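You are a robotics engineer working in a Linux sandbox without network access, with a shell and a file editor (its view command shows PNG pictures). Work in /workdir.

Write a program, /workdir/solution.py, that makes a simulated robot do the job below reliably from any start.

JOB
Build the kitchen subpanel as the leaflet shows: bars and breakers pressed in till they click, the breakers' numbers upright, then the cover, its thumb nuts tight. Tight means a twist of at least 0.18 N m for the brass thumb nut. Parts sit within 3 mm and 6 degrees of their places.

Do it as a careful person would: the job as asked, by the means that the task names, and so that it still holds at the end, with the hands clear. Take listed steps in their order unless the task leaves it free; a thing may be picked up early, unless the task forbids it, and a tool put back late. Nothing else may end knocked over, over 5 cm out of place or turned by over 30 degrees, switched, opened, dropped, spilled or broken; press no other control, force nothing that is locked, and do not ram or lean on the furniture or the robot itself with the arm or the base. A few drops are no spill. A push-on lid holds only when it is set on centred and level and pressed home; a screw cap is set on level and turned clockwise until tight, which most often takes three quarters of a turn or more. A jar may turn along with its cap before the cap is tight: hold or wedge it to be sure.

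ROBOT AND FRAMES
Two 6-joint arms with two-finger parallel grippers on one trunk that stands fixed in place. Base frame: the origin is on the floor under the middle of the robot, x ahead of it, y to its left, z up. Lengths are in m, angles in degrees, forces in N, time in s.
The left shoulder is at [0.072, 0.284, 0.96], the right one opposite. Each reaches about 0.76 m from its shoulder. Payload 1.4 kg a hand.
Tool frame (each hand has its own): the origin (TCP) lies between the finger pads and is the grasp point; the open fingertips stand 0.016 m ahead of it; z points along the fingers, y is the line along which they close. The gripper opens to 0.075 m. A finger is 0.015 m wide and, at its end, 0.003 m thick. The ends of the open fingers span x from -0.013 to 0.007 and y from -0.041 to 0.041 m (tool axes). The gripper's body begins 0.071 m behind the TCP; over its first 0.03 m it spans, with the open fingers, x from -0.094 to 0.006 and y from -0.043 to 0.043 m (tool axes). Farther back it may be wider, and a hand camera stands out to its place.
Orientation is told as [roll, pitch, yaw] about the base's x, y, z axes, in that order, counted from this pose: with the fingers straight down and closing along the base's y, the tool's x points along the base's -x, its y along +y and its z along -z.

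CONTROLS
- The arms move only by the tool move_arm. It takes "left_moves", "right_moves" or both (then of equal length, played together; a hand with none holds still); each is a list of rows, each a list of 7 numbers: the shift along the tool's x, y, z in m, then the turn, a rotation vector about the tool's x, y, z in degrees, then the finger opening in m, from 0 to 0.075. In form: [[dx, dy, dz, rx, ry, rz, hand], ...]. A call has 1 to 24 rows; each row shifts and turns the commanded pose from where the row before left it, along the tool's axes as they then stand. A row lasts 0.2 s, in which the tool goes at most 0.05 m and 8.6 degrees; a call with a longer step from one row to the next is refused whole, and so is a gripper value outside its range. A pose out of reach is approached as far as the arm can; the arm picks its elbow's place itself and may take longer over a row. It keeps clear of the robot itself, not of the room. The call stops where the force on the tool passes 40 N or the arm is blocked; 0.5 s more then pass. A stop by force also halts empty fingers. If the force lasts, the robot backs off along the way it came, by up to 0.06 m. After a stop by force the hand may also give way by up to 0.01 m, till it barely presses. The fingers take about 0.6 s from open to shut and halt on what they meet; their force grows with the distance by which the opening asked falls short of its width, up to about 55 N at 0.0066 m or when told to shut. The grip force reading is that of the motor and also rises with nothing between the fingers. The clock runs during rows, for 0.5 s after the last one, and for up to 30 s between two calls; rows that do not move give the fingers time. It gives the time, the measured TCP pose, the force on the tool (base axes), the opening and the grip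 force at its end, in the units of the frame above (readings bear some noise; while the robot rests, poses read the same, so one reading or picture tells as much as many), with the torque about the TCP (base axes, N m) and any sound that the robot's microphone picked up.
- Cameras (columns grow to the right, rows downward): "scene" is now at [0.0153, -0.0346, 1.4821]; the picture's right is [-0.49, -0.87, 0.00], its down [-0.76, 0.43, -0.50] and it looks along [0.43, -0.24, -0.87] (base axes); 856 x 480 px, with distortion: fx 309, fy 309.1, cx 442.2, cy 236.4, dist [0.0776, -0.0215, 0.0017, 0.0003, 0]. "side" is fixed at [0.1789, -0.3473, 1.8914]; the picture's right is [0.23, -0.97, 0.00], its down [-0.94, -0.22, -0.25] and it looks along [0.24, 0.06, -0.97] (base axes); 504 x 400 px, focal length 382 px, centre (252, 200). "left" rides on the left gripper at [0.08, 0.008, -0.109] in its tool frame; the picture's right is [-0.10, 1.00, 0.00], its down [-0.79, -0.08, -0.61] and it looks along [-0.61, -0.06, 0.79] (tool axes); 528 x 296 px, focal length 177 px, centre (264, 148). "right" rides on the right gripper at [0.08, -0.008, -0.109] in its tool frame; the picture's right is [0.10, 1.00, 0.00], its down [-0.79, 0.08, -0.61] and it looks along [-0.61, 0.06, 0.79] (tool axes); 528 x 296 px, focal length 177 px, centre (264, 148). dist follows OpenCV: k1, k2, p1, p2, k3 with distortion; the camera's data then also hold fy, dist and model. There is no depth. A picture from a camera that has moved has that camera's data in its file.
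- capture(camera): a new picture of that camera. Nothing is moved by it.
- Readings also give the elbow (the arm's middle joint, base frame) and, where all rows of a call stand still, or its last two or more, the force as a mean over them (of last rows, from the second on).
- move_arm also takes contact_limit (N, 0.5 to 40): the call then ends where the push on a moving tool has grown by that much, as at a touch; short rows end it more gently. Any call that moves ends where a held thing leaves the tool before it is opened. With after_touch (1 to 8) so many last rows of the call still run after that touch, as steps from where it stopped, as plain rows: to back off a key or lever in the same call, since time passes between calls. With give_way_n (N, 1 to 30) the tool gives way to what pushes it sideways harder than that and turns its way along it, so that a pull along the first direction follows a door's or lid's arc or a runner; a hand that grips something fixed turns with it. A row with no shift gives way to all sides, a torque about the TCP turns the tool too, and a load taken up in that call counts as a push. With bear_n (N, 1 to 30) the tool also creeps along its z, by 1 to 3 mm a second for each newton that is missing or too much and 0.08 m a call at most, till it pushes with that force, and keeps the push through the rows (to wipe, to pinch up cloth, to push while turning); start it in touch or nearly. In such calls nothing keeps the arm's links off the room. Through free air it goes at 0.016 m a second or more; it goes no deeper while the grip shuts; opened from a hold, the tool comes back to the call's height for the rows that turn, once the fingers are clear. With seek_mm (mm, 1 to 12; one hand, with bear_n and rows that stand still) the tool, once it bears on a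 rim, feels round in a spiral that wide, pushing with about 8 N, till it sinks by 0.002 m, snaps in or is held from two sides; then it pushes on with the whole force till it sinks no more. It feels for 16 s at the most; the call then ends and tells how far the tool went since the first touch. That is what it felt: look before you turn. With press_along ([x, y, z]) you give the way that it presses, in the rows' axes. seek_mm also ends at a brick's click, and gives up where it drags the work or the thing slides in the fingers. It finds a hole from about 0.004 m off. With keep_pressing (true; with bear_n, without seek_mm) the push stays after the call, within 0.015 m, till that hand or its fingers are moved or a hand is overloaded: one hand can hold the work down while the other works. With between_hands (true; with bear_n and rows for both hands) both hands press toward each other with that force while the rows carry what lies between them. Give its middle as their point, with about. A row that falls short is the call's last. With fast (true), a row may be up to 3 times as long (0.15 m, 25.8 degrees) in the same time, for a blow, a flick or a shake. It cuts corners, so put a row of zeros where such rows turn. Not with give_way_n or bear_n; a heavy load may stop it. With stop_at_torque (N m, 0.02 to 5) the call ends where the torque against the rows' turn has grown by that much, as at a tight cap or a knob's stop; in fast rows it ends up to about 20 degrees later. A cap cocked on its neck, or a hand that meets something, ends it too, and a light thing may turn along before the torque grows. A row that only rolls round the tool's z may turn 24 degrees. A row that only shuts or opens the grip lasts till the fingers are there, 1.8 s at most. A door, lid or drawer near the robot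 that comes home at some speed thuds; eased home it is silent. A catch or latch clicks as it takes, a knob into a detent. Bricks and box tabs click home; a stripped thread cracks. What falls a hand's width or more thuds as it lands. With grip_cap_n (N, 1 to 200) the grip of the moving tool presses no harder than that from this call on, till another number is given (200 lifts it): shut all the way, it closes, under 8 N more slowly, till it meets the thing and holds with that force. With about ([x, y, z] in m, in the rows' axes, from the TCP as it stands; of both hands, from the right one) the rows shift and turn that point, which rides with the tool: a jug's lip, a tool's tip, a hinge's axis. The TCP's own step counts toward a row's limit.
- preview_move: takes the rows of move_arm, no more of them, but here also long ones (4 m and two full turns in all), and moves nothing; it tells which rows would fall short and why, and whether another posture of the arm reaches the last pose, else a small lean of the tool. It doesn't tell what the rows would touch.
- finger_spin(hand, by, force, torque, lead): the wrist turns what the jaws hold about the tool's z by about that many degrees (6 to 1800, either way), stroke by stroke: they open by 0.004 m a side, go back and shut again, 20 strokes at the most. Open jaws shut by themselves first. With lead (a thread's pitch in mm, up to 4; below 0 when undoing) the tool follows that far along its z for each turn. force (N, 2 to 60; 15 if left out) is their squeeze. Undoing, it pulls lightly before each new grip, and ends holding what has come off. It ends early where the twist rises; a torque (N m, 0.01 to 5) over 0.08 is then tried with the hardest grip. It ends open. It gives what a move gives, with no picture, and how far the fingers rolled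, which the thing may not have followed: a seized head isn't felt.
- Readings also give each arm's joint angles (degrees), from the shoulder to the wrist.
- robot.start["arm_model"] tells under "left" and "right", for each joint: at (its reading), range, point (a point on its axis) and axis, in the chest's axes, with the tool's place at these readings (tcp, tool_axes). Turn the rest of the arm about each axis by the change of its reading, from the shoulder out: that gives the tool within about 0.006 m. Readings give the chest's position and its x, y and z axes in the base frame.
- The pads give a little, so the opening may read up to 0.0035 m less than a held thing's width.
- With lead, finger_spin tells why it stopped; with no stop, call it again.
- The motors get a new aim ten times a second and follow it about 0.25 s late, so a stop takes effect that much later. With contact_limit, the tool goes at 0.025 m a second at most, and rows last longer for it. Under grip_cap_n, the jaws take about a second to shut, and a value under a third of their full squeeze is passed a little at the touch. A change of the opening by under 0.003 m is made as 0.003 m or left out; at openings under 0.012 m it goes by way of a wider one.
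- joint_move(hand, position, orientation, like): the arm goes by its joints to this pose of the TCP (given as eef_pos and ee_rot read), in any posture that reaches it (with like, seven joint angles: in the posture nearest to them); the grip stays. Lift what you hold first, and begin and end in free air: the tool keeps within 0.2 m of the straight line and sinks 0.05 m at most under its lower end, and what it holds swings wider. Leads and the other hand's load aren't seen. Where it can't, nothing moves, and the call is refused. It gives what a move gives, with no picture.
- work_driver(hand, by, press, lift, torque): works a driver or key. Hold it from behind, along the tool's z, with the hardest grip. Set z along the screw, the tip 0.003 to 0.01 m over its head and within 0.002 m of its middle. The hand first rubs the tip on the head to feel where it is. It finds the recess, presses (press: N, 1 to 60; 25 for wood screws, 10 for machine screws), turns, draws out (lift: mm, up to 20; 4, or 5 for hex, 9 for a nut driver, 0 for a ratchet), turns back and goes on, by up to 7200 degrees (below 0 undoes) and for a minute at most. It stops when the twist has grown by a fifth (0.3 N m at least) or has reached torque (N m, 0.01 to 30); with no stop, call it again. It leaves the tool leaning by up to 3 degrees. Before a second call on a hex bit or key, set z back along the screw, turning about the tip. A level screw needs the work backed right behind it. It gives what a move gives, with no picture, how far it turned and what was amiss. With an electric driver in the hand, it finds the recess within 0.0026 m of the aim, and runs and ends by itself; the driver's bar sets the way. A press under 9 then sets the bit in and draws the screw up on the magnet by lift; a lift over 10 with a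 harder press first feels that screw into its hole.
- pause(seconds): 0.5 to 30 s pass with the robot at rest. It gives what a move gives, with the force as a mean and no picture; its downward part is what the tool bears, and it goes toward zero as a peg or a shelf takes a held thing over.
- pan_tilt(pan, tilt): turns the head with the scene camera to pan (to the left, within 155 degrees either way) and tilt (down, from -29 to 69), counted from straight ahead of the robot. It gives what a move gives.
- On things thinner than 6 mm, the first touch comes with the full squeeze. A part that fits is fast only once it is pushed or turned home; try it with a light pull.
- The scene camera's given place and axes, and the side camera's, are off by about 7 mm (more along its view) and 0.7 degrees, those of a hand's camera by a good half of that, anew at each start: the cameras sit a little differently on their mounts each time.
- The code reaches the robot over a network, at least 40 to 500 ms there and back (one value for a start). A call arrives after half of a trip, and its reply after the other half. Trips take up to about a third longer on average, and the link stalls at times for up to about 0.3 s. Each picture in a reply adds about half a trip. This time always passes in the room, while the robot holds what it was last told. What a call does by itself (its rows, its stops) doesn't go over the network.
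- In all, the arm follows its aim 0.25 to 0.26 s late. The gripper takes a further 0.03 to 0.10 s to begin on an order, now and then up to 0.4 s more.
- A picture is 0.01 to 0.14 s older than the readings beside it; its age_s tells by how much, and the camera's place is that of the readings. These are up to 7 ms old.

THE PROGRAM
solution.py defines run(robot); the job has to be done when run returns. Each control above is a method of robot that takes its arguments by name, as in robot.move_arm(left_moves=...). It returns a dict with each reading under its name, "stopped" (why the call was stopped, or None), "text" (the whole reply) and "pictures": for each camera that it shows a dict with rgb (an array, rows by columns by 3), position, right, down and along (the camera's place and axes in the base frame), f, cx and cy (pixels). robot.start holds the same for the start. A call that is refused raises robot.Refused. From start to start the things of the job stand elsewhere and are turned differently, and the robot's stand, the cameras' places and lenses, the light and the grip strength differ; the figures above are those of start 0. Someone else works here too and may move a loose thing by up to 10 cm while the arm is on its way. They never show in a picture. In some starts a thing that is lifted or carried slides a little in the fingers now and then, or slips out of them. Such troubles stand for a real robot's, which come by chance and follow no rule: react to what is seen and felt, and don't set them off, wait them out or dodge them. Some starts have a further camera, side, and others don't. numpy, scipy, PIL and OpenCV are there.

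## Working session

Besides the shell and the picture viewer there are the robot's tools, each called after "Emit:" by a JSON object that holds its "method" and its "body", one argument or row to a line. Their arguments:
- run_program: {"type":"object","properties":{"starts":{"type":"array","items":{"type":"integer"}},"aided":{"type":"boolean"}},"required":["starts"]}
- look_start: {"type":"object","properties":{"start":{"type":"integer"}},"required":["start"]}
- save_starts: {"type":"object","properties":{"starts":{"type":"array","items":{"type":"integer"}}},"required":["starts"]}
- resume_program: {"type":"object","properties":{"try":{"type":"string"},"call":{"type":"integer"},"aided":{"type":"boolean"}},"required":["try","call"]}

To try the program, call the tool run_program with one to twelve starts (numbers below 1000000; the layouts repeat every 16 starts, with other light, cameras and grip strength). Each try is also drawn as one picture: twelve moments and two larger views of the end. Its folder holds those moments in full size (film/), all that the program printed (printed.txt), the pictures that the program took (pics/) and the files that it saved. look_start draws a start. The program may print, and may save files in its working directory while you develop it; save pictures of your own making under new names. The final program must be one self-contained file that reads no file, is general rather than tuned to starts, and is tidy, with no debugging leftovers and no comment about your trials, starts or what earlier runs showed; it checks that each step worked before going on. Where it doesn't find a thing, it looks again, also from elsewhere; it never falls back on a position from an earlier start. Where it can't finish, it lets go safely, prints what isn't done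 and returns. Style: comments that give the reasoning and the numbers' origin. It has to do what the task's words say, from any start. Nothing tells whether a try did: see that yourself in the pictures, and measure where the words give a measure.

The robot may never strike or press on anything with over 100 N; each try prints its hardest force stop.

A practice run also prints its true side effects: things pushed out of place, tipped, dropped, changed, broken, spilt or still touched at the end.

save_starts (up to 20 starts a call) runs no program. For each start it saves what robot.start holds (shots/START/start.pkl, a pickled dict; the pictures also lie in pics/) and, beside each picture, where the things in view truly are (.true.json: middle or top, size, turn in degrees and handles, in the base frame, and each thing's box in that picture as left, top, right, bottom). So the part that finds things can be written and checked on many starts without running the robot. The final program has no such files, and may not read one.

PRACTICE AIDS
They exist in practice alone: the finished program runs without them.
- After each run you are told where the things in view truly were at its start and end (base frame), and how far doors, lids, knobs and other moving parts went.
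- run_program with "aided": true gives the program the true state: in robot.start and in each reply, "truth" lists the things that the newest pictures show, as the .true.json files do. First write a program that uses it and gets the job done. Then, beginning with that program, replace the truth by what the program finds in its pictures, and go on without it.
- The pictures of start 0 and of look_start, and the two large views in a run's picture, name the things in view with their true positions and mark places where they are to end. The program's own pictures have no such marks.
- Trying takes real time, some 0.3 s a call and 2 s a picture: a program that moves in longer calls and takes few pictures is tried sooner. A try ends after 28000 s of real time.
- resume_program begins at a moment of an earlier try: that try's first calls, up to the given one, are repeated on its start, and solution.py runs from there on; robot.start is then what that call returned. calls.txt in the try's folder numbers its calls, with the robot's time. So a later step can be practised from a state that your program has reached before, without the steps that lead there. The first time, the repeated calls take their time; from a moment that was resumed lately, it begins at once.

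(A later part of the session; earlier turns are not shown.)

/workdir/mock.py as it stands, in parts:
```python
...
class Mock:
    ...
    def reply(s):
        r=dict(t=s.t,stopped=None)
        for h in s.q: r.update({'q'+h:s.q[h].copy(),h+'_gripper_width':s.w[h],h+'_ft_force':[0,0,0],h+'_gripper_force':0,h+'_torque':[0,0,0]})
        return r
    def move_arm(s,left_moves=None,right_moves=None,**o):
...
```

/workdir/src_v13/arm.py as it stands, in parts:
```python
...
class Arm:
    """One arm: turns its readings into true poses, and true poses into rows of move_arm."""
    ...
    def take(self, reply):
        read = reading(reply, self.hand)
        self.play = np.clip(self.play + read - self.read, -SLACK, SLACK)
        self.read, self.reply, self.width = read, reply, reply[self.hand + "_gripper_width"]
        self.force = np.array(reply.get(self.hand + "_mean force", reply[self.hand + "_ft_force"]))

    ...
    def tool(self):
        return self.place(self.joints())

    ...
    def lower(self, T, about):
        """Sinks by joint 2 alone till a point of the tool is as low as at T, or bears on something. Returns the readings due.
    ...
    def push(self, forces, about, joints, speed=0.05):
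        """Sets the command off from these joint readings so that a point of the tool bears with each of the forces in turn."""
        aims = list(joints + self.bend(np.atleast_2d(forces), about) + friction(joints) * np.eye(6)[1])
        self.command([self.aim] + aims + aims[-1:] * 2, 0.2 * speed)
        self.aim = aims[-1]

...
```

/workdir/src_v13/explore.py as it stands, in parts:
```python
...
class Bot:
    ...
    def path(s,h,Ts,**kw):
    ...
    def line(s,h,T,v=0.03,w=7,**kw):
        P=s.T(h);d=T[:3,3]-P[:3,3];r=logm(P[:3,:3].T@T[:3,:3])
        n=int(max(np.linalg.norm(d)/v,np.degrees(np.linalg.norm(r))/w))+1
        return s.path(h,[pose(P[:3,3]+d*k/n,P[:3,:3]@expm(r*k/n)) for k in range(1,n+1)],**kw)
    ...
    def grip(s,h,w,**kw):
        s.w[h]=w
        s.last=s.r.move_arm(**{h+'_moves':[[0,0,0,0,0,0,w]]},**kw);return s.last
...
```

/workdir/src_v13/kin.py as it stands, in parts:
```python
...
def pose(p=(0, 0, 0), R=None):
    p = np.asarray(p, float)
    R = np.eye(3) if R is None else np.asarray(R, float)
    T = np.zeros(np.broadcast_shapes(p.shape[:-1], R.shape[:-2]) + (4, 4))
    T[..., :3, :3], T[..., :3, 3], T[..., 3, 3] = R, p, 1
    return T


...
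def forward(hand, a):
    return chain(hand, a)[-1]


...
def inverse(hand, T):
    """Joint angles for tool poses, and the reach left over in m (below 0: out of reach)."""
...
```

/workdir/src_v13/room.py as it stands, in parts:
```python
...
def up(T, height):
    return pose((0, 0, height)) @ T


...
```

```bash
cd /workdir && nproc && cat sol_main.py && cat src/devlog.py src/tap.py && cat build.py src/head.txt && cat mock.py
```

```text
2
import sys,os,pickle,traceback
os.environ['OPENBLAS_NUM_THREADS']='1'
sys.path[:0]=['/workdir/src','/workdir']
from work import *
from tap import Tap
import json
def run(robot):
    cv2.setNumThreads(1)
    cfg=json.load(open('/workdir/cfg.json'))
    D.robot=robot=Tap(robot);robot.limit=cfg.get('minutes',999)*60
    try:
        if robot.start['t']>0: C=restore(robot,*cfg['resume'])
        else:
            C=Cell(robot);begin(C)
            note('missing',[t.name for t in C.things if t.T is None])
        bad=0;todo=list(next((v for x,y,v in cfg.get('special',[]) if np.hypot(C.box[0,3]-x,C.box[1,3]-y)<.022),cfg['seats']))
        for _ in range(24):
            left=[k for k in todo if any(np.allclose(S,C.box@LEAFLET[k][1]) for _,S in open_seats(C))]
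            if not left or left[0]==12 and bad: break
            k=left[0];name,S=LEAFLET[k]
            if not install(C,name,C.box@S):
                note(k,name,'FAILED',loud=True);bad+=1;todo.remove(k)
                if C.held: stand_down(C)
                if bad>=cfg.get('stop',1) or k==12: break
        stand_down(C);note('end',bad,'latched',C.robot.latched,loud=True)
    except TimeoutError: note('TIME',loud=True)
    except Exception: note(traceback.format_exc()[-600:],loud=True)
    save(C,'end')
"""Development only: notes and marked-up pictures."""
from colours import *
import os,time,resource
class D: robot=None;n=0;f=None
def six(T): return np.r_[T[:3,3]*1e3,np.degrees(logm(T[:3,:3]))]
def fmt(v,n=1): return '['+' '.join('%.*f'%(n,x) for x in np.ravel(v))+']'
def mmd(v): return fmt(np.asarray(v)*[1e3,1e3,1e3,57.3,57.3,57.3])
def note(*a,loud=False):
    s='%d t%.0f '%(D.robot.n,D.robot.last['t']) if D.robot else ''
    s+=' '.join(map(str,a))
    if D.robot is None or loud: print(s,flush=True)
    if D.robot:
        D.f=D.f or open('notes.txt','w');D.f.write(s+'\n');D.f.flush()
def truly(C,thing,T):
    """truth minus belief (mm), box-relative, for the nearest true thing of that kind in the last picture"""
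    tr=getattr(D.robot,'truth',None) if D.robot else None
    if not tr: return ''
    bx=TRUEBOX(C);m=apply(bx@inv(C.box)@T,thing.kind.middle)
    c=[np.array(t['centre'])-m for t in tr if thing.name.split()[0] in t['name'] and 'centre' in t]
    return 'T'+fmt(min(c,key=np.linalg.norm)*1e3) if c else ''
def TRUEBOX(C): return pose((*(C.box[:2,3]/.05).round()*.05,.73))
def show(cell,cam,poses=(),thing=None,arm=None):
    if D.robot is None: return
    shapes=[(BOX,cell.box)]+[(t.shape,t.T) for t in cell.things if t.T is not None and t is not thing]+[(thing.shape,T) for T in poses]
    e=Edges(cam,shapes,range(len(shapes)),BENCH)
    im=cv2.resize(cam.rgb[:240,:,::-1] if cam.name!='scene' else cam.rgb[...,::-1],None,fx=2,fy=2,interpolation=cv2.INTER_CUBIC);im=(255*(im/255.)**.7).astype('uint8')
    for u,w in zip(e.uv,e.which): cv2.circle(im,tuple(((u+.5)*16-4).round().astype(int)),5,(255,0,255) if w>=len(shapes)-len(poses) else (0,255,0),-1,cv2.LINE_AA,3)
    cv2.putText(im,str(D.robot.n),(5,im.shape[0]-8),0,.7,(0,255,255),2)
    os.makedirs('m',exist_ok=True);cv2.imwrite('m/%d.jpg'%D.robot.n,im)
def save(C,name):
    import pickle
    r=C.robot;C.robot=None;C.ledger=r.latched
    for a in C.arms: a.robot=None
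    os.makedirs('c',exist_ok=True);pickle.dump(C,open('c/%d.cell'%D.robot.n,'wb'));note('saved',name,'cpu %.0f rss %d'%(time.process_time(),resource.getrusage(0).ru_maxrss/1024))
    C.robot=r
    for a in C.arms: a.robot=r
def snap(C,tag):
    import pickle
    r=C.robot
    if D.robot is None: return
    C.robot=None
    for a in C.arms: a.robot=None
    with open('snap.pk','ab') as f: pickle.dump((D.robot.n,tag,pickle.dumps(C)),f)
    C.robot=r
    for a in C.arms: a.robot=r
def restore(robot,run,n):
    import pickle
    C=pickle.load(open('/workdir/runs/%s/c/%d.cell'%(run,n),'rb'));robot.n=n;C.robot=robot=Listener(robot);robot.latched=C.__dict__.get('ledger',len(C.clicked))
    for t in C.things: t.__dict__.setdefault('pressed',0);t.__dict__.setdefault('turned',0)
    for a in C.arms: a.robot=robot;a.wound=np.zeros(6)
    for t in C.things: t.__dict__.setdefault('lead',0.);t.__dict__.setdefault('pulled',0);t.__dict__.setdefault('strayed',False)
    C.__dict__.setdefault('arm',C.arms[0]);C.__dict__.setdefault('origin',None);C.__dict__.setdefault('slid',False)
    return C
def restof(k,T): return 'USSEEX'[int(np.argmax(k.rests[:,2,:3]@T[2,:3]))]
def desc(t,steps):
    k=t.kind;o=restof(k,t.T)+fmt(t.middle[:2]*1e3,0)
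    for a,g,A,B in steps:
        lean=lambda T:np.degrees(np.arccos(np.clip(-(T@k.tools[g])[2,2],-1,1)))
        o+='-%s%s%.0f/%.0f-%s'%(a.hand[0],'xyz'[np.abs(k.tools[g][:3,1]).argmax()],lean(A),lean(B),restof(k,B))
    return o
def crashed():
    import traceback,sys
    e=sys.exc_info();D.crashes=getattr(D,'crashes',0)+1
    if D.crashes>3: raise TimeoutError
    return repr(e[1])[:100]+' '+' '.join('%s:%d'%(f.name,f.lineno) for f in traceback.extract_tb(e[2])[1:])
"""Development only: records calls and pictures."""
import pickle,zlib,time
import numpy as np
class Tap:
    def __init__(s,r):
        s.r=r;s.start=r.start;s.Refused=r.Refused;s.last=r.start;s.f=open('log.pk','wb');s.tag='';s.truth=None;s.n=0;s.t0=time.time();s.limit=1e9;s.slim={k:v for k,v in r.start.items() if k not in('pictures','truth')}
    def note(s,**kw):
        pickle.dump(dict(kw,n=s.n),s.f);s.f.flush()
    def __getattr__(s,name):
        def call(**kw):
            if time.time()-s.t0>s.limit: raise TimeoutError('wall limit')
            r=getattr(s.r,name)(**kw);s.n+=1
            if name=='capture':
                s.truth=r.get('truth')
                s.note(call=name,cam=kw['camera'],tag=s.tag,pic=r['pictures'][kw['camera']],truth=r.get('truth'),last=s.slim,heard=r.get('heard'))
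            else:
                s.slim={k:v for k,v in r.items() if k not in('pictures','truth')};s.last=r
                s.note(call=name,tag=s.tag,kw=kw,r=s.slim)
            return r
        return call
"""Builds the single-file solution from src/."""
import re,sys
ORDER='kin cam shapes edges hand parts arm room grips colours cell search plan work'.split()
out=[open('src/head.txt').read().rstrip()]
for m in ORDER:
    L=[l for l in open(f'src/{m}.py').read().split('\n') if not l.endswith('#dev') and not re.match(r'from (%s) import \*'%'|'.join(ORDER),l)]
    out.append('\n'.join(L).strip('\n'))
s=out[0]+'\n'+'\n\n\n'.join(out[1:])+'\n'
open(sys.argv[1] if len(sys.argv)>1 else 'solution.py','w').write(s);compile(s,'s','exec');print(len(s.split('\n')),'lines')
"""Builds the kitchen subpanel as the leaflet shows."""
"""Kinematic mock: exercises the motion code (no contact, no vision)."""
from tplan import *
import traceback,types
M={k:sys.modules[k] for k in ('arm','cell','search','plan','work','devlog')}
def patch(name,f):
    for m in M.values():
        if hasattr(m,name): setattr(m,name,f)
class Mock:
    class Refused(Exception): pass
    def __init__(s,C):
        s.C=C;s.q={a.hand:a.read.copy() for a in C.arms};s.cmd={h:q.copy() for h,q in s.q.items()};s.w={h:.075 for h in s.q};s.t=0;s.n=0;s.start=s.reply();s.heard=None
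    def reply(s):
        r=dict(t=s.t,stopped=None)
        for h in s.q: r.update({'q'+h:s.q[h].copy(),h+'_gripper_width':s.w[h],h+'_ft_force':[0,0,0],h+'_gripper_force':0,h+'_torque':[0,0,0]})
        return r
    def move_arm(s,left_moves=None,right_moves=None,**o):
        h='left' if left_moves else 'right';rows=left_moves or right_moves;s.n+=1;assert 1<=len(rows)<=24
        T=forward(h,s.cmd[h]);stop=None
        for r in rows:
            assert np.linalg.norm(r[:3])<=.05 and np.linalg.norm(r[3:6])<=8.6 and 0<=r[6]<=.075,r
            T=T@pose(r[:3],expm(rad(np.array(r[3:6]))));s.cmd[h]=inverse(h,T)[0];b=friction(s.q[h]);s.q[h]=np.clip(s.q[h],s.cmd[h]-b,s.cmd[h]+b);s.t+=.2
        w=rows[-1][6]
        if w==0 and s.w[h]>0.03*0 and s.want: w=s.want-.001
        s.w[h]=w;s.t+=.7
        if o.get('stop_at_torque') and np.random.rand()<.2: stop='torque'
        return dict(s.reply(),stopped=stop,heard=s.__dict__.pop('heard',None))
V=os.environ.get('V')
def note_(*a,**k):
    if a[0] in('SETBACK','CRASH','NO MOVE','rake','drag','MEND') or V: print('  ',R.n,*a,flush=True)
patch('note',note_);patch('reading',lambda r,h:r['q'+h])
for n in('snap','save','show'): patch(n,lambda *a,**k:None)
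patch('truly',lambda *a:'')
patch('look_closely',lambda *a:True);patch('examine',lambda *a:True);patch('refit_held',lambda *a:1.);patch('claim',lambda *a:None)
patch('judge',lambda cell,arm,cam,t,poses,*a:(np.array(poses),-np.arange(len(poses)),np.ones(len(poses),bool)))
Arm.picture=lambda s:types.SimpleNamespace(T=s.tool()@s.mount);Cell.locate=lambda *a:None
patch('hand_view',lambda *a:[]);patch('survey',lambda *a:None);patch('nut_height',lambda *a:0.)
def again(cell,arm,t,c):
    T=t.T if t.T is not None else t.lastT;t.T=T
    if not t.resting: t.T=pose((*T[:2,3],BENCH))@t.kind.rests[t.kind.rest(T)]
patch('look_again',again)
Thing.__setattr__=lambda s,k,v:(s.__dict__.__setitem__(k,v),k=='T' and v is not None and s.__dict__.__setitem__('lastT',v))[0]
def wrap(name,pre):
    f=getattr(work,name)
    def g(*a,**k): pre(*a,**k);return f(*a,**k)
    patch(name,g)
wrap('take',lambda c,a,t,g:setattr(R,'want',t.kind.widths[g]));wrap('drag',lambda *a:setattr(R,'want',0));wrap('stroke',lambda *a:setattr(R,'want',.025));wrap('force_home',lambda *a:setattr(R,'heard','snap'))
def lenient(f):
    def g(cell,arm,thing,S):
        try: f(cell,arm,thing,S)
        except Setback as e:
            if "doesn't find" not in str(e) and 'between' not in str(e): raise
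            let_go(cell,arm,S)
    return g
for k,(f,g) in list(METHODS.items()): METHODS[k]=lenient(f),(lambda *a:True) if k=='cover' else g
lo,hi=map(int,sys.argv[1].split(':'))
for s in sys.argv[2:]:
    C=load(s);R=Mock(C);R.want=0;C.robot=Listener(R);C.last_locate=(0,0,0,0,0);C.last_judge=(0,0,0);t0=time.time();C.slid=False
    for t in C.things: t.pressed=t.turned=0
    for a in C.arms: a.robot=C.robot;a.wound=np.zeros(6);a.aim=a.read.copy();a.take(R.start);a.load=0
    for k,(name,S) in enumerate(LEAFLET[:hi]):
        if k<lo:
            t=next(t for t in C.things if t.name==name and not t.home);t.T,t.home=C.box@S,True;C.robot.latched=len(C.clicked)
        elif not install(C,name,C.box@S): print('  FAILED',k,name)
    stand_down(C);print(s,'calls',R.n,'t %.0f cpu %.0f'%(R.t,time.time()-t0),flush=True)
```

```bash
cd /workdir && cat > lab9.py <<'E'
import sys,os
sys.path[:0]=['/workdir/src','/workdir']
from room import *
def f(v,n=1): return '['+' '.join('%.*f'%(n,x) for x in np.ravel(v))+']'
def probe(robot,a,way,n,tag,limit=0.5):
    T0=a.tool();q0=a.read;t0=a.reply['t'];F0=a.force
    d=T0[:3,:3].T@np.array(way)
    r=robot.move_arm(**{a.hand+'_moves':[[*map(float,d),0,0,0,a.opening]]*n},contact_limit=limit)
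    a.take(r)
    print(tag,'stop:',str(r['stopped'])[:230],'moved',f((a.tool()-T0)[:3,3]*1e3),'dq',f(np.degrees(a.read-q0),2),'dt %.1f'%(r['t']-t0),'F',f(F0),f(a.force))
    if r['stopped']: a.aim=a.read
    else: a.aim=inverse(a.hand,forward(a.hand,a.aim)@pose(d*n))[0]
    return r
def run(robot):
    a=Arm(robot,'right');a.grip(0.012)
    for p,lean in (((0.36,-0.42,0.80),10),((0.55,-0.38,0.79),30),((0.34,-0.50,0.79),0)):
        T=pose(p,rot(1,-rad(lean))@DOWN)
        a.line(up(T,0.06),T)
        r=probe(robot,a,(0,0,-0.001),4,'free down')
        if p[1]==-0.42: print(r['text'][:600])
        probe(robot,a,(0,0,-0.001),4,'again')
        probe(robot,a,(0,0,0.001),4,'up')
        a.line(up(T,0.02),T)
        probe(robot,a,(0,0,0.001),4,'free up')
        probe(robot,a,(0,0.001,0),4,'side')
        if lean!=30:
          for force in (2,6):
            G=pose((*p[:2],0.73+0.016),T[:3,:3])
            a.line(up(G,0.012))
            j=a.lower(up(G,-0.012),(0,0,0.016))
            a.push((0,0,-force),(0,0,0.016),a.read)
            print('z',f(a.tool()[:3,3]*1e3),'lag',f(np.degrees(a.aim-a.read),2))
            probe(robot,a,(0,0,-0.001),4,'touch down %d'%force)
            probe(robot,a,(0,0,0.001),4,'touch up')
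            a.line(up(G,0.03))
        a.line(up(T,0.08))
E
cp lab9.py solution.py
```

```text
(no output)
```

Emit:
{"method": "run_program", "body": {
  "starts": [1],
  "aided": true
}}

```text
start 1: the program ran to its end; ended at 69 s after 49 calls; force stops 0; side effects: none; picture: runs/046_start1/film.png
truly, at the start (base frame, m): grey subpanel cover middle [0.517, 0.306, 0.74], turned 0.0 degrees; red breaker middle [0.501, -0.222, 0.742], turned 66.0 degrees; blue breaker middle [0.47, -0.399, 0.742], turned -66.0 degrees; white breaker middle [0.616, -0.375, 0.742], turned 147.0 degrees; wide green breaker middle [0.716, -0.079, 0.755], turned -20.0 degrees; red breaker middle [0.321, -0.164, 0.742], turned -18.0 degrees; red breaker middle [0.391, -0.27, 0.742], turned 93.0 degrees; blue breaker middle [0.38, -0.335, 0.764], turned -88.0 degrees; white breaker middle [0.355, -0.399, 0.742], turned -54.0 degrees; blue breaker middle [0.669, -0.238, 0.742], turned -77.0 degrees; short neutral bar middle [0.351, 0.073, 0.737], turned -62.0 degrees; short neutral bar middle [0.425, -0.002, 0.737], turned 92.0 degrees; long brass ground bar middle [0.416, 0.106, 0.737], turned 82.0 degrees; brass thumb nut middle [0.32, 0.188, 0.738], turned -46.0 degrees; brass thumb nut middle [0.379, -0.026, 0.738], turned 85.0 degrees; brass thumb nut middle [0.418, -0.167, 0.738], turned -94.0 degrees
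truly, at the end (base frame, m): grey subpanel cover middle [0.517, 0.306, 0.74], turned 0.0 degrees; red breaker middle [0.501, -0.222, 0.742], turned 66.0 degrees; blue breaker middle [0.47, -0.399, 0.742], turned -66.0 degrees; white breaker middle [0.616, -0.375, 0.742], turned 147.0 degrees; wide green breaker middle [0.716, -0.079, 0.755], turned -20.0 degrees; red breaker middle [0.321, -0.164, 0.742], turned -18.0 degrees; red breaker middle [0.391, -0.27, 0.742], turned 93.0 degrees; blue breaker middle [0.38, -0.335, 0.764], turned -88.0 degrees; white breaker middle [0.355, -0.399, 0.742], turned -54.0 degrees; blue breaker middle [0.669, -0.238, 0.742], turned -77.0 degrees; short neutral bar middle [0.351, 0.073, 0.737], turned -62.0 degrees; short neutral bar middle [0.425, -0.002, 0.737], turned 92.0 degrees; long brass ground bar middle [0.416, 0.106, 0.737], turned 82.0 degrees; brass thumb nut middle [0.32, 0.188, 0.738], turned -46.0 degrees; brass thumb nut middle [0.379, -0.026, 0.738], turned 85.0 degrees; brass thumb nut middle [0.418, -0.167, 0.738], turned -94.0 degrees
sked; the commanded pose now lies on the row's line, as far along as the tool got moved [-0.1 0.3 -0.7] dq [-0.02 0.11 0.00 -0.03 0.10 -0.04] dt 0.8 F [0.2 1.2 1.8] [1.0 -1.1 0.1]
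again stop: stopped in row 2 (right hand): the force on the tool changed by as much as was asked; the commanded pose now lies on the row's line, as far along as the tool got moved [-0.9 0.0 0.2] dq [-0.07 -0.00 -0.02 0.21 -0.01 0.04] dt 1.1 F [1.0 -1.1 0.1] [1.0 0.6 0.8]
up stop: stopped in row 2 (right hand): the force on the tool changed by as much as was asked; the commanded pose now lies on the row's line, as far along as the tool got moved [-0.9 0.6 0.2] dq [0.01 0.05 -0.08 0.34 0.01 -0.00] dt 1.0 F [1.0 0.6 0.8] [-0.6 0.3 -0.9]
free up stop: stopped in row 2 (right hand): the force on the tool changed by as much as was asked; the commanded pose now lies on the row's line, as far along as the tool got moved [-0.2 0.0 -0.2] dq [-0.09 0.03 0.01 0.01 -0.02 -0.00] dt 1.1 F [-1.3 0.7 2.3] [2.0 -1.1 -0.7]
side stop: stopped in row 3 (right hand): the force on the tool changed by as much as was asked; the commanded pose now lies on the row's line, as far along as the tool got moved [-0.1 0.1 -0.1] dq [0.11 0.01 0.01 -0.01 0.00 -0.01] dt 1.2 F [2.0 -1.1 -0.7] [-0.4 0.1 0.3]
z [333.2 -493.5 746.6] lag [0.01 0.97 0.50 -0.86 0.33 0.01]
touch down 2 stop: stopped in row 3 (right hand): the force on the tool changed by as much as was asked; the commanded pose now lies on the row's line, as far along as the tool got moved [0.0 0.5 0.4] dq [-0.04 -0.03 -0.05 0.18 0.14 0.02] dt 1.1 F [-1.6 1.8 3.7] [-1.0 0.4 0.9]
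touch up stop: stopped in row 1 (right hand): the force on the tool changed by as much as was asked; the commanded pose now lies on the row's line, as far along as the tool got moved [-1.4 1.1 0.5] dq [-0.01 -0.01 -0.02 0.47 0.10 0.00] dt 1.0 F [-1.0 0.4 0.9] [-3.3 1.8 0.3]
z [332.5 -496.8 745.9] lag [-0.07 2.02 0.58 -1.38 0.65 0.01]
touch down 6 stop: stopped in row 2 (right hand): the force on the tool changed by as much as was asked; the commanded pose now lies on the row's line, as far along as the tool got moved [-1.6 0.5 1.4] dq [-0.02 -0.12 -0.07 0.61 -0.15 0.00] dt 1.1 F [0.2 -0.6 7.5] [-1.0 -0.9 0.8]
touch up stop: stopped in row 3 (right hand): the force on the tool changed by as much as was asked; the commanded pose now lies on the row's line, as far along as the tool got moved [-0.2 0.2 0.0] dq [0.05 0.02 -0.02 0.08 -0.03 -0.02] dt 1.3 F [-1.0 -0.9 0.8] [-0.8 -0.3 0.9]
```

```bash
cd /workdir && cp sol_main.py solution.py; sed 's/stopped in row \([0-9]\) (right hand): the force on the tool changed by as much as was asked; the commanded pose now lies on the row.s line, as far along as the tool got/R\1/' runs/046_start1/printed.txt | cut -c1-260 | head -24
```

```text
free down stop: R2 moved [-0.6 -0.2 -0.1] dq [0.18 -0.03 0.08 0.00 -0.12 0.01] dt 1.1 F [0.8 0.2 1.9] [1.4 -0.3 -0.4]
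t: 6.3
left_eef_pos: [0.3163, 0.1016, 0.9801]
left_ee_rot: [-0.3, 0.2, -0.3]
left_ft_force: [0.2, 0.3, 0.4]
left_torque: [0.05, 0.02, 0.01]
left_gripper_width: 0.0751
left_gripper_force: 0.0
left_joint angles: [33.3, 19.5, 0.0, 81.7, 78.8, 89.6, 33.0]
left_elbow: [0.1501, 0.2408, 1.209]
right_eef_pos: [0.3584, -0.4222, 0.7988]
right_ee_rot: [0.1, -9.6, 0.2]
right_ft_force: [1.4, -0.3, -0.4]
right_torque: [0.0, 0.03, -0.01]
right_gripper_width: 0.0119
right_gripper_force: 0.0
right_joint angles: [-21.3, 24.3, 0.0, 118.1, 28.7, 86.4, -21.2]
right_elbow: [0.1799, -0.347, 1.2008]
right joints allo
again stop: R2 moved [0.2 0.5 -0.0] dq [-0.11 0.01 -0.02 0.02 0.19 0.01] dt 1.0 F [1.4 -0.3 -0.4] [1.4 0.1 -0.1]
up stop: R1 moved [-0.1 0.1 -0.1] dq [0.08 0.01 0.01 -0.01 0.00 -0.04] dt 0.9 F [1.4 0.1 -0.1] [0.9 -0.4 0.2]
free up stop: R3 moved [0.0 -0.1 0.2] dq [-0.05 -0.05 0.02 -0.01 -0.03 0.02] dt 1.3 F [0.3 -1.1 3.1] [-0.9 -0.5 0.2]
side stop: R2 moved [-0.1 -0.0 -0.0] dq [-0.02 -0.00 0.01 0.00 -0.01 0.01] dt 1.1 F [-0.9 -0.5 0.2] [0.2 0.5 -0.6]
z [358.8 -420.0 769.4] lag [-0.08 1.01 1.53 -1.69 -0.00 0.10]
```

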